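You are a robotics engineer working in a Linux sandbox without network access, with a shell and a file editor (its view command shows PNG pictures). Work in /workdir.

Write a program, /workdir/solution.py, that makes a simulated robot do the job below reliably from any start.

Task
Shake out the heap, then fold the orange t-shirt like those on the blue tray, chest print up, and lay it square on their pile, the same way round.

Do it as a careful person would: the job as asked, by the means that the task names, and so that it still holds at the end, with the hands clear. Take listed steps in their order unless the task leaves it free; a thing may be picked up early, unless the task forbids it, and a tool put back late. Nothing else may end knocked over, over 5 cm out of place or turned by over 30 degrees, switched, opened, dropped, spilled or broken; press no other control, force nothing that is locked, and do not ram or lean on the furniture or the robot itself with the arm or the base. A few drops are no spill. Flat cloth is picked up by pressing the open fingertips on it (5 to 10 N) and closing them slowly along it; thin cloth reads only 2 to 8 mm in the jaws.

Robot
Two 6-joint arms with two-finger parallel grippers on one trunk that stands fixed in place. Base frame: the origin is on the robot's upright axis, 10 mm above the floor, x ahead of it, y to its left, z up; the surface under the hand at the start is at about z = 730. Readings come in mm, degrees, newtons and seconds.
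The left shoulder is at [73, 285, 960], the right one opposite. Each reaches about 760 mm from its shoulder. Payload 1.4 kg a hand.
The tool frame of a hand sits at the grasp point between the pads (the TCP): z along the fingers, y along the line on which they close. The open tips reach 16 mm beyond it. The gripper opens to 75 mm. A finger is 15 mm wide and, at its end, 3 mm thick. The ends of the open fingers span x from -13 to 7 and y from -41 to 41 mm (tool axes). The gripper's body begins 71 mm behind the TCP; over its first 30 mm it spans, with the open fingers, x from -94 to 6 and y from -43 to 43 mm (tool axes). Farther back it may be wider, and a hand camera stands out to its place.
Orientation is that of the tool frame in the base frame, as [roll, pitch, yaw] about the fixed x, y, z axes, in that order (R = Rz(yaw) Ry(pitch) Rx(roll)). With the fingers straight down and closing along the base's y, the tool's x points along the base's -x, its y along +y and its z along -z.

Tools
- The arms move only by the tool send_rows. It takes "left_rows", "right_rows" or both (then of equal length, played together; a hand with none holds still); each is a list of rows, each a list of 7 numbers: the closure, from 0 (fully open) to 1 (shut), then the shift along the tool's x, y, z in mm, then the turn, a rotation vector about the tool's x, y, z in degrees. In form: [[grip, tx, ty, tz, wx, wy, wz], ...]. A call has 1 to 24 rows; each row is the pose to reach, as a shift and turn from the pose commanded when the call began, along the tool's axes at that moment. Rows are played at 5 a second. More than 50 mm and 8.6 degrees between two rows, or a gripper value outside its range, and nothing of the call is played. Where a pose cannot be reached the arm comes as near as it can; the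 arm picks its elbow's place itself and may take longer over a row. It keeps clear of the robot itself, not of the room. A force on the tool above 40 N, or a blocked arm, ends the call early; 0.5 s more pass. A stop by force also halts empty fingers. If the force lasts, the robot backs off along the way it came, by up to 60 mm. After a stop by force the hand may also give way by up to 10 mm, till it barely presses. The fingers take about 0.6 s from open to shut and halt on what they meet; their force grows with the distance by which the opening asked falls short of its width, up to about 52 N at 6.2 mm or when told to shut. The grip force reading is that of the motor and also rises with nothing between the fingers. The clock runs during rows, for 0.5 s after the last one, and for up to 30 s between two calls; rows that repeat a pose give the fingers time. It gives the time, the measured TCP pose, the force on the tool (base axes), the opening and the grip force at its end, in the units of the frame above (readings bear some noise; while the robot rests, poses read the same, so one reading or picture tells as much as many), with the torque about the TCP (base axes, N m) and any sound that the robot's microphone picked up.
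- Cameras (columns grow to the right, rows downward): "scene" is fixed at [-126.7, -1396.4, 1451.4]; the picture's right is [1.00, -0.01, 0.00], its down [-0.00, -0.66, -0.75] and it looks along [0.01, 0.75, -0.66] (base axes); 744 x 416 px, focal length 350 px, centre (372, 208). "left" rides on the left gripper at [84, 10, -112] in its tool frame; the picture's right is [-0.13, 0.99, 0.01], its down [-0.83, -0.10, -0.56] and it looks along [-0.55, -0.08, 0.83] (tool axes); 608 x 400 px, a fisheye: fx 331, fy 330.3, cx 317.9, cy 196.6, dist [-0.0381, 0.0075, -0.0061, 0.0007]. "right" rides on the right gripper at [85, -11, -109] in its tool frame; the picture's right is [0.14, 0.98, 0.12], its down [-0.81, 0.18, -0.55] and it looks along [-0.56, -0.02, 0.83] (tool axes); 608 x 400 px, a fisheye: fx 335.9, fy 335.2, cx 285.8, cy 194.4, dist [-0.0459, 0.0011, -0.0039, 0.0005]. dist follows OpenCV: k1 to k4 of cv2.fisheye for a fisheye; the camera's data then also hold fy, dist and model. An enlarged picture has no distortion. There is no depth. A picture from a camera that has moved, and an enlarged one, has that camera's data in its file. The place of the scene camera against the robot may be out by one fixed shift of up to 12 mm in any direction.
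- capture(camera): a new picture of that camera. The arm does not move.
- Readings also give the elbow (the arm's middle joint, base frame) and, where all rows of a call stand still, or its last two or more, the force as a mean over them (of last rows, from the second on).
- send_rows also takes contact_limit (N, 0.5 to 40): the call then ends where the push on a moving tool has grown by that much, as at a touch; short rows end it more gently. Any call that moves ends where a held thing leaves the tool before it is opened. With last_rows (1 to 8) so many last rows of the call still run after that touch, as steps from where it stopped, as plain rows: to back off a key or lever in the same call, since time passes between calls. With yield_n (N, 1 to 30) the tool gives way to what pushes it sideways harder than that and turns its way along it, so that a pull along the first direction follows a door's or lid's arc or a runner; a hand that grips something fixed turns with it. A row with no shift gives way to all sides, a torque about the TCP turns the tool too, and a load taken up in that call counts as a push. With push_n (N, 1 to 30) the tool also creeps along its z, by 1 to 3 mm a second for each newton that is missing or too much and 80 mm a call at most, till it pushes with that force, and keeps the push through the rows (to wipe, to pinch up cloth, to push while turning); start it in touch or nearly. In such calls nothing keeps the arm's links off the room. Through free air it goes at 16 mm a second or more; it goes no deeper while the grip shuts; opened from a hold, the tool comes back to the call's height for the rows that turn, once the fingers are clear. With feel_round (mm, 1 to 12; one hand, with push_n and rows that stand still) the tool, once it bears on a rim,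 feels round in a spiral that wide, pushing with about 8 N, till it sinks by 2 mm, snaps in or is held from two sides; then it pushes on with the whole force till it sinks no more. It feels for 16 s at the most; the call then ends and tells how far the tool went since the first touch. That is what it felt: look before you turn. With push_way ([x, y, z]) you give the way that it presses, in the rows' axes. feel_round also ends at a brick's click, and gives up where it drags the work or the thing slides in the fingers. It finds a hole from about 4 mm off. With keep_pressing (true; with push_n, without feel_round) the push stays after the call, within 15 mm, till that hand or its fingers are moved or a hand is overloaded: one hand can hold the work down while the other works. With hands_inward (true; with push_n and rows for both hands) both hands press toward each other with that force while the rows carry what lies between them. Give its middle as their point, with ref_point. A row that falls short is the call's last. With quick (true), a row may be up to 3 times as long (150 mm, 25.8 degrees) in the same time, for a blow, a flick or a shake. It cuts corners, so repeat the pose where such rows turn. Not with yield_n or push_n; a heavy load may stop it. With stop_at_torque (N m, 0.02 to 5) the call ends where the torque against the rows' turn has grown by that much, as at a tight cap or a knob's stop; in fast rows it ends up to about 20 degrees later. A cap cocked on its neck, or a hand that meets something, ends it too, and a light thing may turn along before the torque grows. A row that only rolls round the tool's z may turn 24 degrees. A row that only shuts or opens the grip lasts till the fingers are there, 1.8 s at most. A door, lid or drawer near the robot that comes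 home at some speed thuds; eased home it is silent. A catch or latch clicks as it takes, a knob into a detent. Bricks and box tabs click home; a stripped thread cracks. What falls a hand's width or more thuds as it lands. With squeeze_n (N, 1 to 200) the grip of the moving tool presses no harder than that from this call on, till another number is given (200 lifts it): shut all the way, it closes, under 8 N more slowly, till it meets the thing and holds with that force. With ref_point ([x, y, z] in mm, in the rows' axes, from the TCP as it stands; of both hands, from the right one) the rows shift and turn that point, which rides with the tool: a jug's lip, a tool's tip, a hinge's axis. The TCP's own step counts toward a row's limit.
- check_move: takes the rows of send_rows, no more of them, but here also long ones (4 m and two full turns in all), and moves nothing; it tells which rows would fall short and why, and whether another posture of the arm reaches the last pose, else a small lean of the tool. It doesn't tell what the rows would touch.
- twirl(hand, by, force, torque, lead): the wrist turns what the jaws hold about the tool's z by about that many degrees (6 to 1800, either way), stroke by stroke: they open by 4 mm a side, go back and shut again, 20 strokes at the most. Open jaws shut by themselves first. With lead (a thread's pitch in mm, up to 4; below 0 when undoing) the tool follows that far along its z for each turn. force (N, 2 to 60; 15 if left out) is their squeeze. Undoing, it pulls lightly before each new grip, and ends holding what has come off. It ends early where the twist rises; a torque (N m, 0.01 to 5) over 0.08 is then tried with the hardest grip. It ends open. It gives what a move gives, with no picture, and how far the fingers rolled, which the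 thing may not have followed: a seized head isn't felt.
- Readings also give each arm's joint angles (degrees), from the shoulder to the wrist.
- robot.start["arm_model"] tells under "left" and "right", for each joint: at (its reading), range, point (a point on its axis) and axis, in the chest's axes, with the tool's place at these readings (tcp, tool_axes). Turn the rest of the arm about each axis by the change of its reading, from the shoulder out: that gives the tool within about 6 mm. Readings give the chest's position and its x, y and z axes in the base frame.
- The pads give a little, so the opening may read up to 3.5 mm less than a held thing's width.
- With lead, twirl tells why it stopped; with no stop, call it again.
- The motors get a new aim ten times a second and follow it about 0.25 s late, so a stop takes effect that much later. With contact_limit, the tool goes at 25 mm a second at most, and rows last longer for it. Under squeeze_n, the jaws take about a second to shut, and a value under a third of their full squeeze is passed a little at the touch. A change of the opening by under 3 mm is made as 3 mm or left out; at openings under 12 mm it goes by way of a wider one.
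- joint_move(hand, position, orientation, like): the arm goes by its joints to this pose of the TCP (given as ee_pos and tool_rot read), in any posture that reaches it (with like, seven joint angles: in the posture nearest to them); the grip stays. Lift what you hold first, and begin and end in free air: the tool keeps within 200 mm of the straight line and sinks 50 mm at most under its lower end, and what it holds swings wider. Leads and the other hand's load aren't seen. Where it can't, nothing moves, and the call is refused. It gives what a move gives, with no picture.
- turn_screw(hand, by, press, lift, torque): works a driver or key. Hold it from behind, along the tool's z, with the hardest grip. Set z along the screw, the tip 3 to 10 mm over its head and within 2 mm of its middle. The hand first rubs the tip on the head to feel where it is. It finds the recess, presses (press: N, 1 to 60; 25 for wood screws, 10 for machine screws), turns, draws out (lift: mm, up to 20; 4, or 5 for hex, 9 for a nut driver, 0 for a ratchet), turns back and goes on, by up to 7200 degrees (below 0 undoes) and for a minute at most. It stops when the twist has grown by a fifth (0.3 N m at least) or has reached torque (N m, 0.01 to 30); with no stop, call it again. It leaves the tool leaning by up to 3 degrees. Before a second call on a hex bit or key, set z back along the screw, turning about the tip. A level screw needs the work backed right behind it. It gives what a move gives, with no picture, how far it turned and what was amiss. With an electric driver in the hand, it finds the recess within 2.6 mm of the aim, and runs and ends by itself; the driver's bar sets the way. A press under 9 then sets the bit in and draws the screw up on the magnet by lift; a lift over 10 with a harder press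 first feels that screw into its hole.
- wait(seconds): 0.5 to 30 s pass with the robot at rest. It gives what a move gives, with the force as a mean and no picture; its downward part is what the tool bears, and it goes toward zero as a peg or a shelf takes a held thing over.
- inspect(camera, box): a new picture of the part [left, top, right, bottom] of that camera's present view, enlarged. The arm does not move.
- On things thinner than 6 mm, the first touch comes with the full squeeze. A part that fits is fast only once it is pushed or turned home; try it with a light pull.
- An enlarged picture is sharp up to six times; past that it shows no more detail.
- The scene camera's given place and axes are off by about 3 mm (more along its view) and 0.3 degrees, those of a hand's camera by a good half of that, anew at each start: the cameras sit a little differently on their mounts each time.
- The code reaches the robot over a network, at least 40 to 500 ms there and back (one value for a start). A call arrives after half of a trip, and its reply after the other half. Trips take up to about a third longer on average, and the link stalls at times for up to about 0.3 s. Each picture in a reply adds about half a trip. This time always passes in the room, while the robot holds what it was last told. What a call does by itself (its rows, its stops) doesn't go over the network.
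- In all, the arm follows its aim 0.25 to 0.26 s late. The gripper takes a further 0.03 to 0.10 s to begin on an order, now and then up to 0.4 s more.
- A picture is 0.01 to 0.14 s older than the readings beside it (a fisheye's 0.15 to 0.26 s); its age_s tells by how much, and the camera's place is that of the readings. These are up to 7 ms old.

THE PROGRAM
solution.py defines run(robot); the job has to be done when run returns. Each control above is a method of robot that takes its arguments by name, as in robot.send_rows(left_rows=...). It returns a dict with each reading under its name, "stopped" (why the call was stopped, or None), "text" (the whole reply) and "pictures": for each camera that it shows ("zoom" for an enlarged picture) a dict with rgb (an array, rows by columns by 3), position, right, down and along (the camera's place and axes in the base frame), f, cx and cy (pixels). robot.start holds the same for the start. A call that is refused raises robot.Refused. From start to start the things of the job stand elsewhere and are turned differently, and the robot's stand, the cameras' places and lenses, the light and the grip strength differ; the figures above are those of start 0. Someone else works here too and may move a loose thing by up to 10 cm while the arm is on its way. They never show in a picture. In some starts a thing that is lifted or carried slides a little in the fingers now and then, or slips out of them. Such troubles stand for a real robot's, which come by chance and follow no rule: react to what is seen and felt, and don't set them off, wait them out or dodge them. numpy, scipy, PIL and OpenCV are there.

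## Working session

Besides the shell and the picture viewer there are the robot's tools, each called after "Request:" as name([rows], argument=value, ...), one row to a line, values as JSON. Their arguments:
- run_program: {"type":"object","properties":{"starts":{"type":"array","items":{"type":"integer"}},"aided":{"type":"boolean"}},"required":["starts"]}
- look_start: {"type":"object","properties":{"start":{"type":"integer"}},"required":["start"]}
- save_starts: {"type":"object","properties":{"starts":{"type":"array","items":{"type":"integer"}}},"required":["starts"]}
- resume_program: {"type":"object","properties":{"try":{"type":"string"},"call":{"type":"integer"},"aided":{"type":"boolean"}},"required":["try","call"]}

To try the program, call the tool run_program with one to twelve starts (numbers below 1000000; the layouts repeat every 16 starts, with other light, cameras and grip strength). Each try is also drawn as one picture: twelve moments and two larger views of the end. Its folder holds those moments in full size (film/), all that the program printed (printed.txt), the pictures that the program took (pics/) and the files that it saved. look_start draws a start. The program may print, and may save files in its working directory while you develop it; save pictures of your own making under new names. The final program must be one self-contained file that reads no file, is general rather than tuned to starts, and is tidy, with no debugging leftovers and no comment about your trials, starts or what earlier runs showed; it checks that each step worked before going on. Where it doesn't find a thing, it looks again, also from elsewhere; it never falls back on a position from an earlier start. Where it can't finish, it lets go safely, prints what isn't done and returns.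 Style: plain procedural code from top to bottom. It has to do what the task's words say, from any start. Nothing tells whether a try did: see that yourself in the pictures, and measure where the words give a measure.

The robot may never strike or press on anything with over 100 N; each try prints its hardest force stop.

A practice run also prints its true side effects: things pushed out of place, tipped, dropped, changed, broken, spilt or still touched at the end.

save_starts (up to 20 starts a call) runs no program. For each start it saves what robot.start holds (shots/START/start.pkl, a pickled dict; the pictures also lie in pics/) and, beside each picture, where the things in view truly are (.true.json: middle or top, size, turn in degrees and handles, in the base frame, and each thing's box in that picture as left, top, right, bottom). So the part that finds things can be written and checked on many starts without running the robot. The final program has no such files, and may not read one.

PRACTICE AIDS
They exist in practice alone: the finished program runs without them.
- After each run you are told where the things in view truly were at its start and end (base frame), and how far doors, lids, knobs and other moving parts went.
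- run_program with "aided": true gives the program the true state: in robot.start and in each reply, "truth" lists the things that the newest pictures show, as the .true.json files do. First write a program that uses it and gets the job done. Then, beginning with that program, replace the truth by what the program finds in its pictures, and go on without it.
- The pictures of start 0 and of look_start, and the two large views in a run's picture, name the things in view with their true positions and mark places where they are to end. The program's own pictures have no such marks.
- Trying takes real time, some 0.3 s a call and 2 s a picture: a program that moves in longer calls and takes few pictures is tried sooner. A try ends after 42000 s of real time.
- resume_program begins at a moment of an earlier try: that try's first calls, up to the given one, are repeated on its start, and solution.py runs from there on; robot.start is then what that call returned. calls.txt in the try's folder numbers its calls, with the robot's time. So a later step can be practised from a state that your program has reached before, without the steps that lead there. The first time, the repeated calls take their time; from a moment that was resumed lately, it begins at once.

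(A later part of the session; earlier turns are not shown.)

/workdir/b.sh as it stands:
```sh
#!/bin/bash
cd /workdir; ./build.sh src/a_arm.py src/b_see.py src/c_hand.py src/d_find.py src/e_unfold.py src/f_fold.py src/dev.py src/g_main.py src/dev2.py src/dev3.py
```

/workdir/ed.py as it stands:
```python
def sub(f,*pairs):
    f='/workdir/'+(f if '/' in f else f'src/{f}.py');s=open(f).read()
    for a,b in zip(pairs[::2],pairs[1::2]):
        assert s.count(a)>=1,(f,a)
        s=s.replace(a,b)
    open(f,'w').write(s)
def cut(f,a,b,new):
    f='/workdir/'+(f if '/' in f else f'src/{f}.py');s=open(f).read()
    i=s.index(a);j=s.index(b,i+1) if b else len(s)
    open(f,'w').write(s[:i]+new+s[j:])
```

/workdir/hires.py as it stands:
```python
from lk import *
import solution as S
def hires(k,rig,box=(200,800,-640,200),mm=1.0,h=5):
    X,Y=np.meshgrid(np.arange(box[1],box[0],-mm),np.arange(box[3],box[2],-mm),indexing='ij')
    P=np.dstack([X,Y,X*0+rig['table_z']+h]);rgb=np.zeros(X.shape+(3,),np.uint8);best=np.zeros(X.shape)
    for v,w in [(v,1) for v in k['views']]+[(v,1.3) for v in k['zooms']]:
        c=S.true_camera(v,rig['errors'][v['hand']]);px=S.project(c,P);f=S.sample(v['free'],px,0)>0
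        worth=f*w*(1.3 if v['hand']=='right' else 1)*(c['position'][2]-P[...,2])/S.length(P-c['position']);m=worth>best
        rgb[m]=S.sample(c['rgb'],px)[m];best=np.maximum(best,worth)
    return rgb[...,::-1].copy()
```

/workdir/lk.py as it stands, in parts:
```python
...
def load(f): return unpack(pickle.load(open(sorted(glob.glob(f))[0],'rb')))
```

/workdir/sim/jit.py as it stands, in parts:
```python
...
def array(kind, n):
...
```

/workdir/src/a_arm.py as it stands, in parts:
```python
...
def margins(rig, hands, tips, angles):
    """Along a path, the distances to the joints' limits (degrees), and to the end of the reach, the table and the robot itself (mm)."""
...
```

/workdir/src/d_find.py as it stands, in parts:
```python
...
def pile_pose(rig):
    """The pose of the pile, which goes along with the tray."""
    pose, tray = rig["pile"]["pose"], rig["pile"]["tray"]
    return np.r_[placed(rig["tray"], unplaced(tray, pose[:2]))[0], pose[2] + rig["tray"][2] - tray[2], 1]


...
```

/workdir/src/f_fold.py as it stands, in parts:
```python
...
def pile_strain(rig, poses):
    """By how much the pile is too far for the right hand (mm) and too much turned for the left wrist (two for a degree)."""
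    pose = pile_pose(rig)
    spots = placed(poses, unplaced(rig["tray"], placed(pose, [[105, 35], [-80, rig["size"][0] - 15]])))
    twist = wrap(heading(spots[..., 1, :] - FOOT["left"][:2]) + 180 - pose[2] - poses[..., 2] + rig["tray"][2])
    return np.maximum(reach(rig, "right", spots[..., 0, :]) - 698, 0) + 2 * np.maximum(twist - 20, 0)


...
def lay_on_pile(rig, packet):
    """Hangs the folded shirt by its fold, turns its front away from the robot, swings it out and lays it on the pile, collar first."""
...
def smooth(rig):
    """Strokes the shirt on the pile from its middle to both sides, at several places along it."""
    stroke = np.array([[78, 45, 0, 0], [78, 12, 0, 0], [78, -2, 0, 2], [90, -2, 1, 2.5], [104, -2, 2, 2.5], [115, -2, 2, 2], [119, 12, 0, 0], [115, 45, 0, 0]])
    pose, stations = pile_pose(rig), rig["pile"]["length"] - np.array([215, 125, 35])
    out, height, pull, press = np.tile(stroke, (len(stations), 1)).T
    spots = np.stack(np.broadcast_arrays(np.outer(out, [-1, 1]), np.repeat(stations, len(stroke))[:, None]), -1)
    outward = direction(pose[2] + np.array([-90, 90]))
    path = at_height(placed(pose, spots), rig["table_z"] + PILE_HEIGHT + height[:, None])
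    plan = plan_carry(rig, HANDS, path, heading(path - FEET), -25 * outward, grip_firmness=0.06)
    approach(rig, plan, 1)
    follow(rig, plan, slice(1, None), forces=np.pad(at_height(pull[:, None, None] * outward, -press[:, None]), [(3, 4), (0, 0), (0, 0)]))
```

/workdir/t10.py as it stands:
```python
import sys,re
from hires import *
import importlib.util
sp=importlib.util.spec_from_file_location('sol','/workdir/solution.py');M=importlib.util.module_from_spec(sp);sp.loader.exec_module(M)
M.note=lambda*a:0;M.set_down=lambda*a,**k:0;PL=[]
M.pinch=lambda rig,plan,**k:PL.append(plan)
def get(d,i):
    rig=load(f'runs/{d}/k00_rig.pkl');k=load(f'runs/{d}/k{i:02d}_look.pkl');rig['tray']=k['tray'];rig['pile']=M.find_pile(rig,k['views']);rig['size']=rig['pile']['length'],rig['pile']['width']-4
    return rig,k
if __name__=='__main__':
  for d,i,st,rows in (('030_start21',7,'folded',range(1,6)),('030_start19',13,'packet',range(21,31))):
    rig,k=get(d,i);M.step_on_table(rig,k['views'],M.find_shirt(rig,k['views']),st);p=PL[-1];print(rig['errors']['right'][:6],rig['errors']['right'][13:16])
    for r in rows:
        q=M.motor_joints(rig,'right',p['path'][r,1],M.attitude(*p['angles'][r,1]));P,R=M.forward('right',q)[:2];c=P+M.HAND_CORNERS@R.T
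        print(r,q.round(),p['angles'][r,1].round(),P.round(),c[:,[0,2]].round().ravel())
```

```bash
cd /workdir && export OMP_NUM_THREADS=1 && cat > zc.py <<'E'
import sys,re,glob,pickle,numpy as np
np.set_printoptions(precision=0,suppress=True,linewidth=200)
for r in sys.argv[1:]:
  for d in sorted(glob.glob(f'runs/{r}_start*')):
    log=open(d+'/log.txt').read()
    for st,i in re.findall(r'STATE (laid|smoothed)(?:(?!STATE).)*?LOOK (\d+)',log,re.S):
      for j in ([int(i),int(i)+1] if st=='laid' else []):
        try:k=pickle.load(open(f'{d}/k{j:02d}_look.pkl','rb'))
        except:continue
        T=k['truth'];t=T['orange t-shirt'];p=max((v for q,v in T.items() if q.startswith('folded')),key=lambda v:v['top_z'])
        a=np.radians(k['tray'][2]);R=np.array([[-np.sin(a),np.cos(a)],[np.cos(a),np.sin(a)]])
        c=sorted(t['corners'],key=lambda q:tuple(((np.array(q[:2])-t['centre'][:2])@R<0)[::-1]))
        print(d[5:],j,'corner z (CL CR FL FR)',np.array(c)[:,2]-p['top_z'],'top',t['top_z']-p['top_z'],'mean',t['centre'][2]-p['centre'][2],'own z',np.array(t['own_corners'])[:,2]-p['top_z'],((np.array(t['own_corners'])[:,:2]-p['centre'][:2])@R).ravel(),t['lies_open'])
E
python3 zc.py 026 027 030
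```

```text
026_start11 28 corner z (CL CR FL FR) [ 7.  6. 23. 24.] top 42.0 mean 25.0 own z [ 4. 14. 31. 16.] [103. 135. -49. 117.  74.  45. -53.  44.] 0.27
026_start11 29 corner z (CL CR FL FR) [ 9. 11.  9.  3.] top 26.0 mean 21.0 own z [ 4. 14. 17.  7.] [107. 133. -48. 118.  80.  41. -52.  45.] 0.27
026_start8 17 corner z (CL CR FL FR) [13. 11.  7. 22.] top 52.0 mean 22.0 own z [ 5. 15. 15. 13.] [ 61. 148. -64. 139.  64.  37. -65.  53.] 0.27
026_start8 18 corner z (CL CR FL FR) [ 6. 11.  7.  1.] top 33.0 mean 20.0 own z [ 3. 12.  9.  5.] [ 63. 145. -66. 137.  66.  35. -68.  53.] 0.28
027_start12 15 corner z (CL CR FL FR) [37.  0. 23. 30.] top 67.0 mean 25.0 own z [ 6. 13. 14.  7.] [ 94. 147. -39. 132.  75.  25. -36.  33.] 0.24
027_start14 11 corner z (CL CR FL FR) [16.  5. 11. 27.] top 55.0 mean 23.0 own z [12. 10. 11. 12.] [109. 150. -77. 136.  61.  34. -57.  25.] 0.26
027_start14 12 corner z (CL CR FL FR) [17.  7.  1. -5.] top 46.0 mean 19.0 own z [14. 12.  6.  5.] [108. 149. -78. 138.  62.  31. -60.  26.] 0.27
027_start2 15 corner z (CL CR FL FR) [ 8. 13. 28. 13.] top 50.0 mean 23.0 own z [ 2. 20. 18.  4.] [  85.  131. -138.   99.   -3.   80.  -37.   48.] 0.29
027_start2 16 corner z (CL CR FL FR) [10.  5. 17. -7.] top 34.0 mean 20.0 own z [ 3. 12. 17.  2.] [  92.  125. -148.   93.   -0.   77.  -36.   50.] 0.29
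027_start3 15 corner z (CL CR FL FR) [16.  8. 22. 27.] top 41.0 mean 23.0 own z [ 2.  3. 11.  7.] [107. 140. -88. 131.  46.  40. -11.  40.] 0.28
027_start3 16 corner z (CL CR FL FR) [22.  2. 13.  1.] top 28.0 mean 20.0 own z [2. 3. 8. 4.] [109. 139. -89. 129.  47.  39. -11.  41.] 0.28
030_start16 15 corner z (CL CR FL FR) [33.  2. 20. 21.] top 43.0 mean 23.0 own z [ 3.  7. 15.  8.] [120. 136. -36. 132.  63.  44. -20.  83.] 0.28
030_start16 16 corner z (CL CR FL FR) [33.  7. 11.  9.] top 35.0 mean 20.0 own z [1. 6. 3. 5.] [127. 135. -37. 129.  75.  42. -16.  81.] 0.28
030_start19 14 corner z (CL CR FL FR) [-41. -41. -14.  -7.] top 259.0 mean 59.0 own z [-36. -45. -25. -17.] [-410.  252. -513.  104. -559.  105. -557.  160.] 0.13
030_start19 15 corner z (CL CR FL FR) [-771. -765. -761. -738.] top -707.0 mean -749.0 own z [-740. -716. -773. -748.] [-552.  -60. -589.  182. -643.  232. -606.  -17.] 0.18
030_start19 15 corner z (CL CR FL FR) [-771. -765. -761. -738.] top -707.0 mean -749.0 own z [-740. -716. -773. -748.] [-552.  -60. -589.  182. -643.  232. -606.  -17.] 0.18
030_start19 16 corner z (CL CR FL FR) [-771. -765. -761. -738.] top -707.0 mean -748.0 own z [-740. -716. -773. -748.] [-545.  -59. -581.  183. -636.  233. -599.  -16.] 0.18
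030_start20 13 corner z (CL CR FL FR) [18.  3. 15. 20.] top 39.0 mean 23.0 own z [ 3.  1. 13.  8.] [ 81. 135. -73. 150.  54.  58. -64.  70.] 0.28
030_start20 14 corner z (CL CR FL FR) [30.  6.  5.  6.] top 35.0 mean 20.0 own z [ 3.  1. 10.  4.] [ 86. 131. -73. 149.  59.  54. -65.  70.] 0.28
030_start25 18 corner z (CL CR FL FR) [14. -2.  9. 24.] top 34.0 mean 22.0 own z [ 2.  8. 22.  9.] [124. 125. -31. 107.  30.  55. -82.  52.] 0.28
030_start25 19 corner z (CL CR FL FR) [ 3.  5. -2.  4.] top 28.0 mean 20.0 own z [ 1.  6. 13.  0.] [128. 123. -33. 108.  32.  55. -84.  52.] 0.28
030_start29 18 corner z (CL CR FL FR) [15.  7. 11. 33.] top 47.0 mean 23.0 own z [10. 11. 16. 17.] [120. 108. -63.  96.  29.  58. -64.  54.] 0.29
030_start29 19 corner z (CL CR FL FR) [12.  9.  4.  8.] top 29.0 mean 19.0 own z [9. 7. 7. 4.] [124. 106. -62.  95.  37.  57. -66.  55.] 0.3
```

```bash
cd /workdir && export OMP_NUM_THREADS=1 && python3 - <<'E'
from ed import *
sub('f_fold','''    pose, stations = pile_pose(rig), rig["pile"]["length"] - np.array([215, 125, 35])
''','''    pose, stations = pile_pose(rig), np.linspace([62, 100], rig["pile"]["length"] - 35, 4)
''','''    spots = np.stack(np.broadcast_arrays(np.outer(out, [-1, 1]), np.repeat(stations, len(stroke))[:, None]), -1)
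''','''    spots = np.stack([np.outer(out, [-1, 1]), np.repeat(stations, len(stroke), 0)], -1)
''')
E
./b.sh; python3 - <<'E'
from t10 import *
import pickle
M.approach=lambda rig,plan,c:PL.append(plan);M.follow=lambda*a,**k:0
for d,rig,packet in pickle.load(open('v/packets.pkl','rb')):
    o=[]
    for dy in (0,15,30):
        rig['tray']=rig['pile']['tray']+[0,dy,0,0];s=M.pile_strain(rig,rig['tray'])
        try:M.smooth(rig)
        except M.Trouble:o.append(f's{s:.0f} NO');continue
        p=PL[-1];m=M.margins(rig,p['hands'],p['path'],p['angles']).min(-1);o.append(f"s{s:.0f} r{m.min():.0f}@{m.argmin()} {p['angles'][6].ravel().round()}")
    print(d,*o)
E
```

```text
027_start12 s8 r8@0 [ 10.  18. -25.  37.  47.  17.] s18 r8@0 [ 12.  18. -25.  38.  50.  17.] s32 r8@11 [ 14.  18. -25.  39.  52.  17.]
027_start14 s1 r8@11 [ 10.  17. -25.  38.  46.  16.] s16 r8@11 [ 12.  18. -25.  39.  49.  16.] s31 r8@11 [ 13.  18. -25.  40.  52.  15.]
027_start2 s4 r8@0 [ 11.   5. -24.  42.  45.  18.] s14 r8@0 [ 13.   5. -24.  42.  47.  18.] s25 r8@0 [ 15.   6. -24.  43.  51.  18.]
027_start3 s18 r8@0 [  8.   9. -24.  44.  39.  12.] s24 r8@0 [  9.   9. -24.  45.  42.  12.] s30 r8@0 [ 11.   9. -23.  45.  44.  12.]
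030_start16 s4 r8@4 [ 11.   9. -24.  42.  45.  16.] s20 r8@4 [ 13.   9. -24.  43.  48.  15.] s37 r8@11 [ 15.   9. -24.  44.  52.  15.]
030_start18 s0 r8@11 [ 10.   4. -24.  42.  43.  18.] s10 r8@11 [ 12.   4. -24.  43.  46.  18.] s21 r8@11 [ 14.   5. -24.  43.  49.  18.]
030_start19 s16 r8@11 [ -7.  12. -24.  41.  25.   8.] s23 r8@11 [ -6.  11. -24.  42.  25.   8.] s29 r8@0 [ -4.  11. -24.  44.  25.   8.]
030_start20 s0 r8@11 [  8.  16. -25.  38.  45.  16.] s10 r8@11 [ 10.  16. -25.  39.  47.  16.] s25 r8@11 [ 12.  16. -24.  39.  50.  15.]
030_start23 s6 r8@39 [  7.  29. -26.  35.  41.  14.] s11 r8@4 [  8.  28. -26.  35.  43.  14.] s16 r8@39 [ 10.  28. -26.  36.  46.  13.]
030_start25 s0 r8@0 [  5.   9. -24.  41.  35.  14.] s6 r8@0 [  7.   9. -24.  42.  37.  14.] s12 r8@11 [  8.   9. -24.  43.  40.  14.]
030_start28 s6 r8@0 [ 10.  17. -25.  38.  46.  17.] s16 r8@11 [ 12.  17. -25.  39.  49.  17.] s30 r8@11 [ 14.  17. -25.  39.  52.  17.]
030_start29 s0 r8@0 [  6.   7. -24.  43.  36.  14.] s6 r8@0 [  8.   7. -24.  43.  38.  14.] s12 r8@0 [  9.   7. -24.  44.  41.  14.]
```

Request:
run_program(starts=[24,26,27,30,32,33,35,37,38,39,45,47], aided=true)

```text
start 24: the program ran to its end; ended at 834 s after 533 calls; force stops 0; side effects: none; picture: runs/031_start24/film.png
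truly, at the start (base frame, mm): orange t-shirt middle [465.0, -265.0, 773.0], its own corners (two of the hem, then the upper outer ends) [[511.0, -357.0, 734.0], [525.0, -306.0, 744.0], [573.0, -355.0, 739.0], [400.0, -364.0, 733.0]], the middle of its top edge [483.0, -170.0, 736.0], 13% lying open; folded orange t-shirt middle [447.0, 368.0, 764.0]; folded orange t-shirt middle [442.0, 362.0, 745.0]; shirt tray middle [447.0, 364.0, 738.0], turned -85.0 degrees
truly, at the end (base frame, mm): orange t-shirt middle [416.0, 370.0, 780.0], its own corners (two of the hem, then the upper outer ends) [[552.0, 496.0, 771.0], [566.0, 339.0, 779.0], [478.0, 425.0, 782.0], [503.0, 314.0, 779.0]], the middle of its top edge [592.0, 390.0, 776.0], 27% lying open; folded orange t-shirt middle [434.0, 368.0, 761.0]; folded orange t-shirt middle [429.0, 361.0, 744.0]; shirt tray middle [435.0, 363.0, 738.0], turned -86.0 degrees
Trying again: the fingers caught nothing
Trying again: the fingers caught nothing
Trying again: the fingers caught nothing
The shirt is folded and lies on the pile.

start 26: the program ran to its end; ended at 846 s after 531 calls; force stops 0; side effects: none; picture: runs/031_start26/film.png
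truly, at the start (base frame, mm): orange t-shirt middle [410.0, -319.0, 791.0], its own corners (two of the hem, then the upper outer ends) [[483.0, -234.0, 751.0], [462.0, -268.0, 751.0], [361.0, -225.0, 761.0], [386.0, -263.0, 761.0]], the middle of its top edge [366.0, -309.0, 792.0], 13% lying open; folded orange t-shirt middle [495.0, 345.0, 781.0]; folded orange t-shirt middle [488.0, 341.0, 762.0]; shirt tray middle [494.0, 341.0, 755.0], turned -106.0 degrees
truly, at the end (base frame, mm): orange t-shirt middle [498.0, 349.0, 797.0], its own corners (two of the hem, then the upper outer ends) [[691.0, 375.0, 792.0], [621.0, 239.0, 799.0], [569.0, 384.0, 802.0], [551.0, 287.0, 796.0]], the middle of its top edge [661.0, 306.0, 797.0], 28% lying open; folded orange t-shirt middle [507.0, 341.0, 777.0]; folded orange t-shirt middle [500.0, 337.0, 761.0]
Trying again: the fingers caught nothing
The shirt is folded and lies on the pile.

start 27: the program ran to its end; ended at 1187 s after 593 calls; force stops 0; side effects: none; picture: runs/031_start27/film.png
truly, at the start (base frame, mm): orange t-shirt middle [439.0, -345.0, 770.0], its own corners (two of the hem, then the upper outer ends) [[451.0, -225.0, 744.0], [483.0, -333.0, 736.0], [353.0, -290.0, 741.0], [543.0, -267.0, 736.0]], the middle of its top edge [456.0, -506.0, 741.0], 15% lying open; folded orange t-shirt middle [531.0, 365.0, 767.0]; folded orange t-shirt middle [526.0, 358.0, 748.0]; shirt tray middle [531.0, 360.0, 740.0], turned -85.0 degrees
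truly, at the end (base frame, mm): orange t-shirt middle [506.0, 391.0, 782.0], its own corners (two of the hem, then the upper outer ends) [[643.0, 498.0, 775.0], [652.0, 370.0, 788.0], [578.0, 431.0, 784.0], [595.0, 365.0, 782.0]], the middle of its top edge [672.0, 421.0, 778.0], 26% lying open; folded orange t-shirt middle [526.0, 370.0, 763.0]
Trying again: the fingers caught nothing
Trying again: the fingers caught nothing
Trying again: the fingers caught nothing
Trying again: the fingers caught nothing
Trying again: the fingers caught nothing
Trying again: the fingers caught nothing
Trying again: the fingers caught nothing
Not done: the shirt is on the pile, but not smooth and square on it.

start 30: the program ran to its end; ended at 1983 s after 1195 calls; force stops 0; side effects: none; picture: runs/031_start30/film.png
truly, at the start (base frame, mm): orange t-shirt middle [407.0, -334.0, 788.0], its own corners (two of the hem, then the upper outer ends) [[433.0, -441.0, 759.0], [405.0, -335.0, 751.0], [466.0, -229.0, 751.0], [357.0, -420.0, 751.0]], the middle of its top edge [444.0, -218.0, 771.0], 13% lying open; folded orange t-shirt middle [523.0, 366.0, 782.0]; folded orange t-shirt middle [517.0, 361.0, 763.0]; shirt tray middle [523.0, 362.0, 756.0], turned -98.0 degrees
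truly, at the end (base frame, mm): orange t-shirt middle [446.0, -253.0, 765.0], its own corners (two of the hem, then the upper outer ends) [[433.0, -434.0, 755.0], [424.0, -407.0, 767.0], [608.0, 81.0, 770.0], [231.0, -386.0, 751.0]], the middle of its top edge [541.0, -229.0, 751.0], 35% lying open; folded orange t-shirt middle [523.0, 366.0, 782.0]; folded orange t-shirt middle [517.0, 361.0, 763.0]; shirt tray middle [523.0, 362.0, 756.0], turned -98.0 degrees
Trying again: the hands cannot go the way that is needed
Not done: the shirt is on the pile, but not smooth and square on it.

start 32: the program ran to its end; ended at 2369 s after 1172 calls; force stops 0; side effects: none; picture: runs/031_start32/film.png
truly, at the start (base frame, mm): orange t-shirt middle [479.0, -250.0, 769.0], its own corners (two of the hem, then the upper outer ends) [[434.0, -151.0, 739.0], [470.0, -196.0, 732.0], [372.0, -171.0, 738.0], [547.0, -155.0, 731.0]], the middle of its top edge [469.0, -351.0, 735.0], 13% lying open
truly, at the end (base frame, mm): orange t-shirt middle [581.0, -176.0, 735.0], its own corners (two of the hem, then the upper outer ends) [[396.0, 160.0, 732.0], [666.0, 181.0, 737.0], [571.0, -360.0, 743.0], [311.0, -369.0, 731.0]], the middle of its top edge [658.0, -471.0, 732.0], 73% lying open; folded orange t-shirt middle [495.0, 431.0, 763.0]
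Not done: the shirt is on the pile, but not smooth and square on it.

start 33: the program ran to its end; ended at 822 s after 490 calls; force stops 0; side effects: none; picture: runs/031_start33/film.png
truly, at the start (base frame, mm): orange t-shirt middle [434.0, -290.0, 774.0], its own corners (two of the hem, then the upper outer ends) [[516.0, -186.0, 735.0], [496.0, -222.0, 735.0], [382.0, -182.0, 739.0], [437.0, -193.0, 735.0]], the middle of its top edge [401.0, -361.0, 760.0], 15% lying open; folded orange t-shirt middle [512.0, 351.0, 766.0]; folded orange t-shirt middle [509.0, 343.0, 747.0]; shirt tray middle [514.0, 347.0, 740.0], turned -76.0 degrees
truly, at the end (base frame, mm): orange t-shirt middle [496.0, 345.0, 783.0], its own corners (two of the hem, then the upper outer ends) [[588.0, 483.0, 774.0], [647.0, 326.0, 776.0], [525.0, 447.0, 790.0], [577.0, 317.0, 782.0]], the middle of its top edge [661.0, 432.0, 778.0], 28% lying open; folded orange t-shirt middle [512.0, 340.0, 762.0]; folded orange t-shirt middle [508.0, 333.0, 746.0]; shirt tray middle [514.0, 336.0, 740.0], turned -72.0 degrees
Trying again: the fingers caught nothing
Trying again: the fingers caught nothing
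Trying again: the fingers caught nothing
Trying again: the fingers caught nothing
Trying again: the fingers caught nothing
Trying again: the fingers caught nothing
Trying again: the fingers caught nothing
Not done: the shirt is on the pile, but not smooth and square on it.

start 35: the program ran to its end; ended at 823 s after 474 calls; force stops 0; side effects: none; picture: runs/031_start35/film.png
truly, at the start (base frame, mm): orange t-shirt middle [482.0, -255.0, 774.0], its own corners (two of the hem, then the upper outer ends) [[535.0, -164.0, 733.0], [521.0, -200.0, 733.0], [372.0, -214.0, 733.0], [468.0, -172.0, 732.0]], the middle of its top edge [465.0, -318.0, 756.0], 13% lying open; folded orange t-shirt middle [478.0, 383.0, 763.0]; folded orange t-shirt middle [474.0, 376.0, 744.0]; shirt tray middle [479.0, 379.0, 737.0], turned -79.0 degrees
truly, at the end (base frame, mm): orange t-shirt middle [448.0, 380.0, 779.0], its own corners (two of the hem, then the upper outer ends) [[568.0, 506.0, 771.0], [591.0, 379.0, 779.0], [484.0, 458.0, 783.0], [540.0, 375.0, 780.0]], the middle of its top edge [624.0, 418.0, 775.0], 28% lying open; folded orange t-shirt middle [473.0, 377.0, 760.0]; folded orange t-shirt middle [469.0, 369.0, 743.0]
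Trying again: the fingers caught nothing
Trying again: the fingers caught nothing
Trying again: the fingers caught nothing
Trying again: the fingers caught nothing
Trying again: the fingers caught nothing
Trying again: the fingers caught nothing
Trying again: the fingers caught nothing
Not done: the shirt is on the pile, but not smooth and square on it.

start 37: the program ran to its end; ended at 1412 s after 758 calls; force stops 0; side effects: none; picture: runs/031_start37/film.png
truly, at the start (base frame, mm): orange t-shirt middle [385.0, -303.0, 770.0], its own corners (two of the hem, then the upper outer ends) [[320.0, -363.0, 732.0], [351.0, -338.0, 732.0], [438.0, -392.0, 732.0], [382.0, -371.0, 732.0]], the middle of its top edge [446.0, -244.0, 773.0], 12% lying open; folded orange t-shirt middle [512.0, 331.0, 763.0]; folded orange t-shirt middle [507.0, 324.0, 744.0]; shirt tray middle [513.0, 327.0, 737.0], turned -80.0 degrees
truly, at the end (base frame, mm): orange t-shirt middle [484.0, 349.0, 780.0], its own corners (two of the hem, then the upper outer ends) [[608.0, 481.0, 774.0], [636.0, 348.0, 778.0], [546.0, 418.0, 780.0], [573.0, 359.0, 777.0]], the middle of its top edge [646.0, 410.0, 775.0], 26% lying open; folded orange t-shirt middle [506.0, 330.0, 759.0]; folded orange t-shirt middle [503.0, 322.0, 743.0]
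Trying again: the fingers caught nothing
Trying again: the fingers caught nothing
Trying again: the fingers caught nothing
Trying again: the fingers caught nothing
Trying again: the fingers caught nothing
Trying again: the fingers caught nothing
Trying again: the fingers caught nothing
Not done: the shirt is on the pile, but not smooth and square on it.

start 38: the program ran to its end; ended at 1170 s after 673 calls; force stops 0; side effects: none; picture: runs/031_start38/film.png
truly, at the start (base frame, mm): orange t-shirt middle [499.0, -289.0, 779.0], its own corners (two of the hem, then the upper outer ends) [[580.0, -201.0, 743.0], [562.0, -234.0, 743.0], [434.0, -186.0, 771.0], [498.0, -181.0, 742.0]], the middle of its top edge [444.0, -344.0, 789.0], 15% lying open; folded orange t-shirt middle [505.0, 413.0, 773.0]; folded orange t-shirt middle [498.0, 408.0, 754.0]; shirt tray middle [504.0, 409.0, 747.0], turned -100.0 degrees
truly, at the end (base frame, mm): orange t-shirt middle [494.0, 458.0, 790.0], its own corners (two of the hem, then the upper outer ends) [[618.0, 558.0, 767.0], [596.0, 349.0, 789.0], [595.0, 450.0, 796.0], [577.0, 436.0, 795.0]], the middle of its top edge [677.0, 469.0, 784.0], 28% lying open; folded orange t-shirt middle [506.0, 419.0, 770.0]; folded orange t-shirt middle [500.0, 413.0, 753.0]
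Trying again: the fingers caught nothing
Trying again: the fingers caught nothing
Trying again: the fingers caught nothing
Trying again: the fingers caught nothing
Trying again: the fingers caught nothing
Trying again: the fingers caught nothing
Trying again: the fingers caught nothing
Not done: the shirt is on the pile, but not smooth and square on it.

start 39: the program ran to its end; ended at 657 s after 382 calls; force stops 0; side effects: none; picture: runs/031_start39/film.png
truly, at the start (base frame, mm): orange t-shirt middle [402.0, -309.0, 769.0], its own corners (two of the hem, then the upper outer ends) [[428.0, -239.0, 742.0], [443.0, -349.0, 734.0], [345.0, -357.0, 733.0], [502.0, -269.0, 733.0]], the middle of its top edge [368.0, -430.0, 737.0], 14% lying open; folded orange t-shirt middle [563.0, 301.0, 765.0]; folded orange t-shirt middle [556.0, 296.0, 746.0]
truly, at the end (base frame, mm): orange t-shirt middle [542.0, 361.0, 782.0], its own corners (two of the hem, then the upper outer ends) [[672.0, 462.0, 745.0], [650.0, 254.0, 774.0], [627.0, 350.0, 787.0], [606.0, 302.0, 779.0]], the middle of its top edge [730.0, 344.0, 775.0], 27% lying open
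Trying again: the fingers caught nothing
Trying again: the fingers caught nothing
Trying again: the fingers caught nothing
Trying again: the fingers caught nothing
Trying again: the fingers caught nothing
Trying again: the fingers caught nothing
Trying again: the fingers caught nothing
Not done: the shirt is on the pile, but not smooth and square on it.

start 45: the program ran to its end; ended at 1603 s after 860 calls; force stops 0; side effects: none; picture: runs/031_start45/film.png
truly, at the start (base frame, mm): orange t-shirt middle [451.0, -261.0, 767.0], its own corners (two of the hem, then the upper outer ends) [[380.0, -128.0, 736.0], [387.0, -215.0, 744.0], [348.0, -203.0, 741.0], [522.0, -209.0, 735.0]], the middle of its top edge [425.0, -394.0, 738.0], 15% lying open; folded orange t-shirt middle [499.0, 394.0, 766.0]; folded orange t-shirt middle [495.0, 388.0, 747.0]; shirt tray middle [500.0, 390.0, 739.0], turned -82.0 degrees
truly, at the end (base frame, mm): orange t-shirt middle [456.0, 394.0, 782.0], its own corners (two of the hem, then the upper outer ends) [[556.0, 532.0, 769.0], [597.0, 320.0, 774.0], [539.0, 445.0, 784.0], [522.0, 374.0, 788.0]], the middle of its top edge [631.0, 443.0, 777.0], 29% lying open; folded orange t-shirt middle [482.0, 381.0, 762.0]; folded orange t-shirt middle [478.0, 374.0, 745.0]
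Trying again: the fingers caught nothing
Trying again: the fingers caught nothing
Trying again: the fingers caught nothing
Trying again: the fingers caught nothing
Trying again: the fingers caught nothing
Trying again: the fingers caught nothing
Trying again: the fingers caught nothing
Trying again: the fingers caught nothing
Trying again: the fingers caught nothing
Trying again: the fingers caught nothing
Trying again: the fingers caught nothing
Trying again: the fingers caught nothing
Not done: the shirt is not folded and laid on the pile.

start 47: the program ran to its end; ended at 805 s after 490 calls; force stops 0; side effects: none; picture: runs/031_start47/film.png
truly, at the start (base frame, mm): orange t-shirt middle [431.0, -268.0, 784.0], its own corners (two of the hem, then the upper outer ends) [[488.0, -355.0, 754.0], [405.0, -245.0, 786.0], [549.0, -369.0, 754.0], [372.0, -372.0, 747.0]], the middle of its top edge [463.0, -182.0, 749.0], 13% lying open; folded orange t-shirt middle [475.0, 361.0, 778.0]; folded orange t-shirt middle [467.0, 357.0, 759.0]; shirt tray middle [473.0, 357.0, 752.0], turned -108.0 degrees
truly, at the end (base frame, mm): orange t-shirt middle [463.0, 377.0, 793.0], its own corners (two of the hem, then the upper outer ends) [[640.0, 454.0, 791.0], [588.0, 279.0, 796.0], [532.0, 389.0, 801.0], [554.0, 360.0, 793.0]], the middle of its top edge [630.0, 341.0, 790.0], 28% lying open; folded orange t-shirt middle [480.0, 360.0, 774.0]; folded orange t-shirt middle [473.0, 356.0, 758.0]; shirt tray middle [480.0, 356.0, 752.0], turned -108.0 degrees
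Trying again: the fingers caught nothing
Trying again: the fingers caught nothing
Trying again: the fingers caught nothing
Trying again: the fingers caught nothing
Trying again: the fingers caught nothing
Trying again: the fingers caught nothing
Trying again: the fingers caught nothing
Not done: the shirt is not folded and laid on the pile.
```

```bash
cd /workdir && export OMP_NUM_THREADS=1 && python3 st.py 031 24,26,27,33,35,37,38,39,45,47 | cut -c1-130 | grep -E "==|strip|packet|laid|smoothed|SQUARE" | awk '/SQUARE/{n++; if(n>2)next} /==/{n=0} /laid/{n=0} {print}'
```

```text
== start 24
19 strip @350 NEAT 664 259 1.025 126..134 pull_nearer |84m
20 strip @366 NEAT 661 256 1.019 123..133 fold_in_half |87m
21 packet @383 NEAT 330 267 1.04 130..138 push_tray |88m
22 packet @400 NEAT 329 266 1.038 130..137 lay_on_pile |92m
23 laid @417 smooth |95m
24 smoothed @433 SQUARE [15.6 7.3 7.8 7.4] [-4.4 -7.9] 3.7 1013 960 [45.6 27.8] [45.4 8.2] T one_hand TROUBLE the fingers caught n
25 smoothed @452 SQUARE [11.5 6.3 7.7 9.5] [1.1 7.9] 5.5 1104 960 [43.3 50.2] [45.4 8.2] T one_hand TROUBLE the fingers caught not
== start 26
21 strip @387 NEAT 666 262 1.026 124..135 pull_nearer |95m
22 strip @403 NEAT 664 261 1.017 120..134 fold_in_half |97m
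23 packet @419 NEAT 323 275 1.045 130..142 push_tray |98m
24 packet @436 NEAT 325 273 1.044 128..143 lay_on_pile(-3) |102m
25 laid @453 smooth |106m
26 smoothed @469 SQUARE [26.8 8.1 6.3 2.7] [-2.4 1.1] 0.5 934 908 [45.2 8.3] [44.4 8 ] F one_hand TROUBLE the fingers caught nothi
27 smoothed @488 SQUARE [22.3 5.4 6.7 5.2] [0.3 3.2] 2.4 899 908 [44.2 8.4] [44.4 8 ] T END done push_tray |111m
== start 27
19 strip @345 NEAT 667 254 1.007 112..134 pull_nearer |94m
20 strip @361 NEAT 665 254 1.019 120..131 fold_in_half |97m
21 packet @378 NEAT 326 260 1.034 126..134 push_tray |98m
22 packet @396 NEAT 326 260 1.035 126..134 lay_on_pile |103m
23 laid @413 smooth |106m
24 smoothed @429 SQUARE [42 6.8 1.4 6.7] [-23.4 -5.1] -1.9 874 912 [44.2 8 ] [44.9 7.9] F one_hand TROUBLE the fingers caught noth
25 smoothed @448 SQUARE [40.7 5.5 0.1 8.6] [-21.3 -4.1] -1.7 881 912 [43.9 8.1] [44.9 7.9] F one_hand TROUBLE the fingers caught n
== start 33
12 strip @225 NEAT 664 244 1.024 120..124 pull_nearer |59m
13 strip @241 NEAT 660 245 1.015 115..125 fold_in_half |64m
14 packet @258 NEAT 337 251 1.03 123..129 push_tray |65m
15 packet @275 NEAT 337 251 1.031 123..128 lay_on_pile(-2) |71m
16 laid @293 smooth |75m
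17 smoothed @309 SQUARE [23.4 4.7 22.6 7.3] [-2.6 -17.3] -4.3 896 884 [44.3 9 ] [44.5 8.1] T one_hand TROUBLE the fingers caught n
18 smoothed @328 SQUARE [23.2 1.9 21 6.6] [-1.5 -17.9] -4.3 918 884 [45.2 9 ] [44.5 8.1] T one_hand TROUBLE the fingers caught not
== start 35
11 strip @209 NEAT 665 257 1.025 121..133 pull_nearer |53m
12 strip @225 NEAT 661 257 1.023 119..133 fold_in_half |57m
13 packet @242 NEAT 332 262 1.034 130..134 push_tray |58m
14 packet @260 NEAT 330 262 1.038 130..134 lay_on_pile |64m
15 laid @277 smooth |69m
16 smoothed @293 SQUARE [21.1 6.3 8.7 11.3] [-5.1 0.3] 2.2 949 936 [44.7 8.6] [44.6 8.1] T one_hand TROUBLE the fingers caught not
17 smoothed @312 SQUARE [21.2 5.8 9.1 11.9] [0.4 0.7] 3.1 938 936 [44 8.6] [44.6 8.1] T one_hand TROUBLE the fingers caught nothin
== start 37
27 strip @494 NEAT 665 250 1.021 114..131 pull_nearer |113m
28 strip @510 NEAT 658 247 1.021 117..127 fold_in_half |116m
29 packet @527 NEAT 326 254 1.038 125..128 push_tray |116m
30 packet @544 NEAT 326 253 1.041 124..128 lay_on_pile |119m
31 laid @561 smooth |122m
32 smoothed @577 SQUARE [30.2 5.4 7.9 10 ] [-25 -7.7] -7.4 954 943 [44.5 10.4] [44.8 8.2] F one_hand TROUBLE the fingers caught no
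33 smoothed @596 SQUARE [30.1 2.2 8 8.1] [-21.9 -7.2] -5.2 991 943 [45.1 9.7] [44.8 8.2] F one_hand TROUBLE the fingers caught not
== start 38
23 strip @425 NEAT 661 250 1.027 117..130 pull_nearer |101m
24 strip @441 NEAT 657 250 1.021 119..132 fold_in_half |104m
25 packet @458 NEAT 330 252 1.033 124..130 push_tray |104m
26 packet @476 NEAT 331 252 1.033 123..130 lay_on_pile(-2) |108m
27 laid @493 smooth |111m
28 smoothed @509 SQUARE [46.5 9.8 13.8 12.9] [-16.5 11.5] 34.3 1641 1264 [46.3 66.3] [39.4 65.6] F one_hand TROUBLE the fingers ca
29 smoothed @528 SQUARE [47.3 7.5 12.7 13.9] [-26.2 -12.5] 31.4 1216 1264 [41.8 63.3] [39.4 65.6] F one_hand TROUBLE the fingers c
== start 39
7 strip @136 NEAT 659 254 1.022 119..139 pull_nearer |35m
8 strip @152 NEAT 660 259 1.018 122..137 fold_in_half |38m
9 packet @169 NEAT 329 268 1.033 131..139 push_tray |39m
10 packet @186 NEAT 331 268 1.033 131..138 lay_on_pile |44m
11 laid @203 smooth |49m
12 smoothed @219 SQUARE [45.2 4.1 12.2 6.7] [-26.5 -14.3] -1.5 905 891 [43.3 8.4] [44.5 7.8] F one_hand TROUBLE the fingers caught
13 smoothed @238 SQUARE [42.8 1.5 9.2 7.6] [-19.6 -10.2] 0.8 946 891 [45.3 8.3] [44.5 7.8] F one_hand TROUBLE the fingers caught n
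== start 45
25 strip @466 NEAT 656 250 1.023 120..129 pull_nearer |107m
26 strip @482 NEAT 651 255 1.013 117..131 fold_in_half |110m
27 packet @499 NEAT 338 266 1.01 125..135 push_tray |111m
28 packet @517 NEAT 338 266 1.008 125..135 push_tray |112m
29 packet @534 NEAT 339 266 1.009 125..135 lay_on_pile |116m
30 laid @551 smooth |119m
31 smoothed @567 SQUARE [32.6 4.9 17.8 16.8] [-5.2 -7.3] 0.8 781 860 [43.9 7.7] [45.7 7.8] F one_hand TROUBLE the fingers caught n
32 smoothed @586 SQUARE [29.2 2 16.7 16.9] [-1.1 -5.7] 1.9 779 860 [44.8 7.7] [45.7 7.8] F one_hand TROUBLE the fingers caught not
== start 47
12 strip @227 NEAT 669 266 1.017 121..137 pull_nearer |59m
13 strip @243 NEAT 661 267 1.021 128..139 fold_in_half |63m
14 packet @260 NEAT 332 269 1.041 132..142 push_tray |64m
15 packet @277 NEAT 333 269 1.043 132..142 lay_on_pile |70m
16 laid @294 smooth |74m
17 smoothed @310 SQUARE [30.9 8.5 0.1 10.4] [-13.9 2.9] 0.1 831 827 [44.6 8 ] [44.3 7.8] F one_hand |78m
18 bunch @327 SQUARE [32.7 8.7 0.2 9 ] [-11.6 3 ] 0.4 875 827 [45.4 8.3] [44.3 7.8] F one_hand TROUBLE the fingers caught nothing 
```

```bash
cd /workdir && export OMP_NUM_THREADS=1 && python3 st.py 031 30,32 | cut -c1-100 | sed 's/ @[0-9]*//; s/spread/s/; s/bunch/b/; s/one_hand/1/; s/both/2/; s/ |[0-9]*m//' | tr '\n' ';' | sed 's/== /\n/g'
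```

```text
start 30;1 heap 1;2 b 1;3 b 2;4 s FIT 5.7 h313.8 -1 0 F 1;5 b 2;6 s FIT 4.4 h107.1 1 313 F 1;7 b 2;8 s FIT 3.9 h273.8 -1 0 F 1;9 b 2;10 s FIT 4.4 h179.8 1 0 F 1;11 b 2;12 s FIT 5.7 h122.3 1 0 F 2(-18) NOPLAN shake_with_both_hands TROUBLE the hands cannot ;13 heap 1;14 b 1;15 b 2;16 s FIT 3.8 h141.3 1 0 F 1;17 b 2;18 s FIT 3.4 h40 1 0 F 2;19 s FIT 3.5 h-9.9 1 880 F 1;20 b 1;21 b 2;22 s FIT 2.9 h146.9 1 0 F 1;23 b 2;24 s FIT 3.6 h218.9 -1 33 F 1;25 b 2;26 s FIT 3.6 h33 1 0 F 2;27 s FIT 4.1 h84.9 1 842 T 2;28 s FIT 7.1 h98.5 1 0 F 2;29 s FIT 5.3 h95.8 1 636 T 2;30 s FIT 6.1 h93.8 1 0 F 2;31 s FIT 5.3 h93.5 1 740 T 2;32 folded FAR [69.7 101.5] 4.2169202 FIT 6.5 h88.7 1 0 F 2;33 s FIT 5.2 h103.5 1 718 F 2;34 s FIT 5.2 h102.2 1 0 F 1;35 b 2;36 s FIT 5.2 h47 1 0 F 2;37 s FIT 3.9 h105 1 537 F 2;38 s FIT 5.2 h114.2 1 0 F 2;39 s FIT 4.7 h112.2 1 9 F 1;40 b 2;41 s FIT 4.4 h46 1 370 F 2;42 s FIT 3.9 h83.6 1 0 F 2;43 s FIT 7.0 h99.5 1 285 T 2;44 folded FAR [32.4 118.7] 3.7677026 FIT 6.0 h94.3 1 0 F 2;45 s FIT 6.3 h93.2 1 321 T 2;46 folded FAR [68.1 113.8] 2.9657804 FIT 5.6 h90 1 0 F 1;47 b 2;48 s FIT 3.3 h45.1 1 0 F 2;49 s FIT 3.9 h83.5 1 925 T 2;50 s FIT 6.5 h97.3 1 0 F 2;51 s FIT 5.3 h96.3 1 697 T 2;52 s FIT 6.0 h94.6 1 0 F 2;53 s FIT 5.1 h97.4 1 716 T 2;54 s FIT 5.8 h100.2 1 0 F 2;55 s FIT 5.2 h99.7 1 327 F 2;56 s FIT 5.7 h102.8 1 0 F 2;57 s FIT 4.7 h106.3 1 314 F 1;58 b 2;59 s FIT 4.2 h68.2 1 0 F 2;60 s FIT 5.2 h274.4 -1 0 F 1;61 b 2;62 s FIT 3.8 h155.1 1 0 F 1;63 b 2;64 s FIT 3.3 h215.8 -1 556 F 1 END askew;
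start 32;1 heap 1;2 b 1;3 b 2;4 s FIT 3.9 h300.6 -1 0 F 1;5 b 2;6 s FIT 6.6 h100.9 1 198 F 2;7 s FIT 4.9 h114.6 1 0 F 1;8 b 2;9 s FIT 5.1 h46.4 1 0 F 2;10 s FIT 5.1 h97.3 1 803 T 2;11 s FIT 6.9 h92.7 1 0 F 2;12 s FIT 6.1 h91.7 1 930 T 2;13 s FIT 6.8 h92.7 1 0 F 2;14 s FIT 5.4 h97.6 1 884 T 2;15 s FIT 6.0 h95.8 1 0 F 2;16 s FIT 5.6 h99.7 1 851 T 2;17 s FIT 5.7 h103.7 1 0 F 2;18 s FIT 5.5 h105.7 1 442 F 1;19 b 2;20 s FIT 3.7 h71.5 1 0 F 2;21 s FIT 6.3 h46 1 1059 T 2;22 s FIT 5.1 h93.4 1 0 F 2;23 s FIT 6.4 h97.3 1 431 T 2;24 folded FAR [85.8 142 ] 6.82475051 FIT 6.0 h102.4 1 0 F 2;25 s FIT 5.6 h103.5 1 544 T 2;26 s FIT 5.5 h103.3 1 0 F 2;27 s FIT 5.3 h105 1 526 F 2;28 s FIT 5.4 h107 1 0 F 2;29 s FIT 5.2 h107.7 1 346 F 1;30 b 2;31 s FIT 4.0 h49.6 1 947 T 2;32 s FIT 4.5 h97.9 1 0 F 2;33 s FIT 4.0 h103.3 1 724 F 2;34 s FIT 5.8 h104.3 1 0 F 2;35 s FIT 5.1 h107.2 1 743 F 2;36 s FIT 5.4 h111.3 1 0 F 1;37 b 1;38 b 1;39 b 2;40 s FIT 3.9 h110.1 1 0 F 1;41 b 2;42 s FIT 4.4 h73 1 0 F 2;43 s FIT 4.6 h272.3 -1 0 F 1;44 b 2;45 s FIT 4.6 h145.9 1 0 F 1;46 b 2;47 s FIT 4.1 h226.8 -1 0 F 1;48 b 2;49 s FIT 3.5 h69.3 1 0 F 2;50 s FIT 4.0 h52.4 1 972 F 2;51 s FIT 4.0 h104 1 0 F 2;52 s FIT 4.8 h103.8 1 338 F 2;53 s FIT 5.1 h98.5 1 0 F 2;54 s FIT 6.9 h105.7 1 167 T 2;55 folded FAR [59.4 138.5] 6.5071463 FIT 6.1 h104.6 1 0 F 2;56 s FIT 6.1 h99.5 1 423 T 2;57 s FIT 5.8 h93 1 0 F 2;58 s FIT 5.6 h98.8 1 850 T 1;59 b 2;60 s FIT 5.7 h43.8 1 996 T 2;61 s FIT 5.9 h92.1 1 0 F 2;62 s FIT 6.8 h93.1 1 864 T 2 END askew;
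```

```bash
cd /workdir && export OMP_NUM_THREADS=1 && cat > pl.py <<'E'
"""pl.py RUNs: placement on the pile, laid and smoothed, in the frame of the true tray's yaw round the top pile shirt's middle"""
import sys,re,glob,pickle,numpy as np
np.set_printoptions(precision=0,suppress=True,linewidth=200)
for r in sys.argv[1:]:
  for d in sorted(glob.glob(f'runs/{r}_start*')):
    log=open(d+'/log.txt').read()
    for s in log.split('STATE ')[1:]:
      m=re.search(r'PLAN lay_on_pile[^\[]*'+r'\[([^\]]*)\] ?'*4,s)
      if not m:continue
      i=int(re.search(r'LOOK (\d+)',s)[1]);e=np.array(m[3].split(),float).reshape(2,3)
      for j in (i,i+1,i+2):
        try:k=pickle.load(open(f'{d}/k{j:02d}_look.pkl','rb'))
        except:continue
        T=k['truth'];t=T['orange t-shirt'];p=max((v for q,v in T.items() if q.startswith('folded')),key=lambda v:v['top_z'])
        a=np.radians(k['tray'][2]);R=np.array([[-np.sin(a),np.cos(a)],[np.cos(a),np.sin(a)]])
        g=lambda q:' '.join('%d,%d'%tuple(x) for x in np.atleast_2d((np.array(q)[...,:2]-p['centre'][:2])@R))
        c=sorted(t['corners'],key=lambda q:tuple(((np.array(q[:2])-t['centre'][:2])@R<0)[::-1]))
        if j==i:print(d[5:],j,'tray',k['tray'][:3],'at',g(k['tray']),'hands end',g(e))
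        else:print('     mid',g(t['centre']),'|',g(c),'| neck',g(t['neck']),'hem',g(t['own_corners'][:2]),'th %d'%(t['top_z']-p['top_z']))
E
python3 pl.py 031 030; python3 hem2.py 031 | grep across | cut -c1-60
```

```text
031_start24 22 tray [427. 275.  -9.] at -7,0 hands end 92,-202 -86,-200
     mid 6,-17 | 143,151 -126,153 115,-182 -122,-155 | neck 7,163 hem 116,129 -38,131 th 48
     mid 3,-16 | 146,150 -129,146 111,-175 -139,-158 | neck 11,159 hem 118,128 -38,129 th 27
031_start26 24 tray [478. 246.  -7.] at -8,0 hands end 94,-202 -91,-199
     mid 6,-10 | 158,140 -144,147 129,-167 -133,-150 | neck 16,156 hem 88,162 -62,144 th 51
     mid 6,-10 | 162,137 -142,147 128,-167 -140,-159 | neck 19,155 hem 94,162 -57,140 th 29
031_start27 22 tray [494. 223. -18.] at -8,2 hands end 93,-200 -79,-200
     mid 19,-20 | 162,130 -101,154 127,-181 -114,-148 | neck 33,152 hem 114,125 -14,125 th 48
     mid 22,-18 | 168,126 -94,143 125,-177 -137,-139 | neck 44,148 hem 122,122 -5,126 th 26
031_start33 15 tray [495. 199. -11.] at -9,2 hands end 85,-207 -78,-205
     mid 10,-13 | 146,152 -99,175 112,-177 -126,-152 | neck 34,173 hem 106,119 -58,122 th 45
     mid 9,-13 | 152,148 -99,168 111,-178 -135,-154 | neck 38,170 hem 110,117 -56,123 th 28
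031_start35 14 tray [460. 238. -13.] at -8,2 hands end 92,-201 -82,-200
     mid 11,-25 | 136,150 -122,144 114,-187 -111,-160 | neck 1,156 hem 98,123 -23,113 th 55
     mid 10,-22 | 157,136 -129,137 116,-181 -138,-164 | neck 4,155 hem 102,122 -25,114 th 27
031_start37 30 tray [496. 200. -12.] at -10,4 hands end 86,-198 -78,-197
     mid 17,-17 | 152,139 -98,159 110,-187 -116,-149 | neck 32,157 hem 112,134 -19,130 th 51
     mid 24,-16 | 165,132 -89,155 112,-186 -125,-153 | neck 49,154 hem 127,130 -9,130 th 29
031_start38 26 tray [491. 271.  -4.] at -5,-1 hands end 86,-206 -77,-204
     mid 22,-19 | 174,131 -69,171 112,-196 -124,-155 | neck 60,160 hem 146,83 -56,107 th 44
     mid 37,-18 | 182,133 -57,162 127,-185 -112,-151 | neck 83,159 hem 157,83 -51,101 th 34
031_start39 10 tray [534. 202. -18.] at -8,1 hands end 93,-205 -86,-204
     mid 24,-21 | 158,140 -103,155 127,-178 -121,-143 | neck 37,171 hem 153,92 -54,100 th 43
     mid 42,-19 | 167,151 -90,147 141,-176 -89,-171 | neck 51,169 hem 154,96 -50,101 th 33
031_start45 29 tray [441. 220.  -7.] at -10,2 hands end 93,-205 -84,-204
     mid 17,-22 | 147,152 -86,169 123,-186 -117,-156 | neck 24,165 hem 129,102 -80,99 th 54
     mid 20,-22 | 158,150 -74,170 127,-184 -127,-156 | neck 35,159 hem 133,102 -82,101 th 32
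031_start47 15 tray [457. 268.  -3.] at -9,-1 hands end 92,-207 -88,-204
     mid 12,-23 | 154,139 -126,139 123,-191 -118,-157 | neck 21,154 hem 129,124 -46,129 th 43
     mid 11,-21 | 157,138 -118,141 123,-184 -144,-153 | neck 29,147 hem 139,122 -42,126 th 27
030_start16 14 tray [460. 303.  -6.] at 19,0 hands end 85,-207 -99,-204
     mid 2,-16 | 124,153 -132,154 104,-182 -129,-162 | neck 1,164 hem 120,135 -36,131 th 43
     mid 11,-18 | 130,151 -126,144 117,-181 -121,-172 | neck 7,161 hem 127,135 -36,128 th 35
030_start18 17 tray [447. 274.   1.] at -10,0 hands end 81,-204 -98,-201
     mid -17,-11 | 107,158 -154,152 105,-170 -147,-162 | neck -24,162 hem 78,154 -74,138 th 42
     mid -17,-11 | 107,158 -154,152 105,-170 -147,-162 | neck -24,162 hem 78,154 -74,138 th 42
030_start19 13 tray [439. 150. -27.] at -5,2 hands end 88,-200 -80,-204
     mid -498,150 | -361,217 -638,236 -416,66 -620,139 | neck -558,251 hem -409,251 -513,104 th 259
     mid -568,46 | -655,222 -571,220 -443,-70 -611,-98 | neck -584,110 hem -551,-59 -588,182 th -707
030_start20 12 tray [508. 244.  -9.] at -8,0 hands end 82,-207 -92,-206
     mid -7,-10 | 124,154 -146,157 101,-174 -128,-167 | neck -9,170 hem 81,135 -73,150 th 39
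     mid -11,-12 | 123,148 -142,157 101,-172 -148,-156 | neck -5,166 hem 86,131 -72,149 th 35
030_start23 17 tray [545. 202. -18.] at -8,3 hands end 88,-202 -97,-202
     mid 2,-15 | 140,138 -146,145 112,-176 -131,-160 | neck -13,160 hem 143,121 -80,129 th 46
     mid 2,-15 | 141,137 -146,146 111,-177 -132,-159 | neck -13,160 hem 144,120 -80,129 th 46
030_start25 17 tray [464. 229. -11.] at -11,0 hands end 81,-206 -97,-203
     mid -4,-22 | 145,124 -139,144 101,-183 -139,-164 | neck -7,157 hem 124,125 -31,107 th 34
     mid -3,-22 | 159,116 -141,141 107,-181 -144,-166 | neck -8,152 hem 127,123 -33,107 th 28
030_start28 17 tray [508. 255.  -7.] at -7,0 hands end 84,-210 -94,-208
     mid 0,-18 | 119,156 -113,164 100,-184 -125,-155 | neck -1,172 hem 85,123 -49,124 th 47
     mid 0,-18 | 119,156 -113,164 100,-184 -125,-155 | neck -1,172 hem 85,123 -49,124 th 47
030_start29 17 tray [448. 240.  -8.] at -11,1 hands end 93,-209 -99,-211
     mid -1,-27 | 128,153 -136,148 115,-190 -127,-175 | neck -3,157 hem 120,108 -62,96 th 47
     mid -1,-27 | 132,148 -130,146 115,-192 -133,-181 | neck 1,155 hem 124,105 -62,94 th 29
      across: neck 13>12 hem [ 26. -57.] [ 37. -53.] grips [
      across: neck 11>56 hem [ 22. -43.] [ 42. -25.] grips [
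      across: neck 8>16 hem [ 32. -37.] [ 31. -42.] grips [ 
      across: neck 14>21 hem [ 39. -41.] [ 52. -32.] grips [
      across: neck 7>17 hem [ 21. -37.] [ 39. -24.] grips [ 
      across: neck 9>18 hem [ 46. -29.] [ 44. -40.] grips [ 
      across: neck 25>37 hem [ 52. -45.] [ 66. -44.] grips [
      across: neck 36>38 hem [ 74. -59.] [ 72. -70.] grips [
      across: neck 15>20 hem [ 58. -35.] [ 70. -37.] grips [
      across: neck 12>21 hem [ 51. -49.] [ 57. -58.] grips [
```

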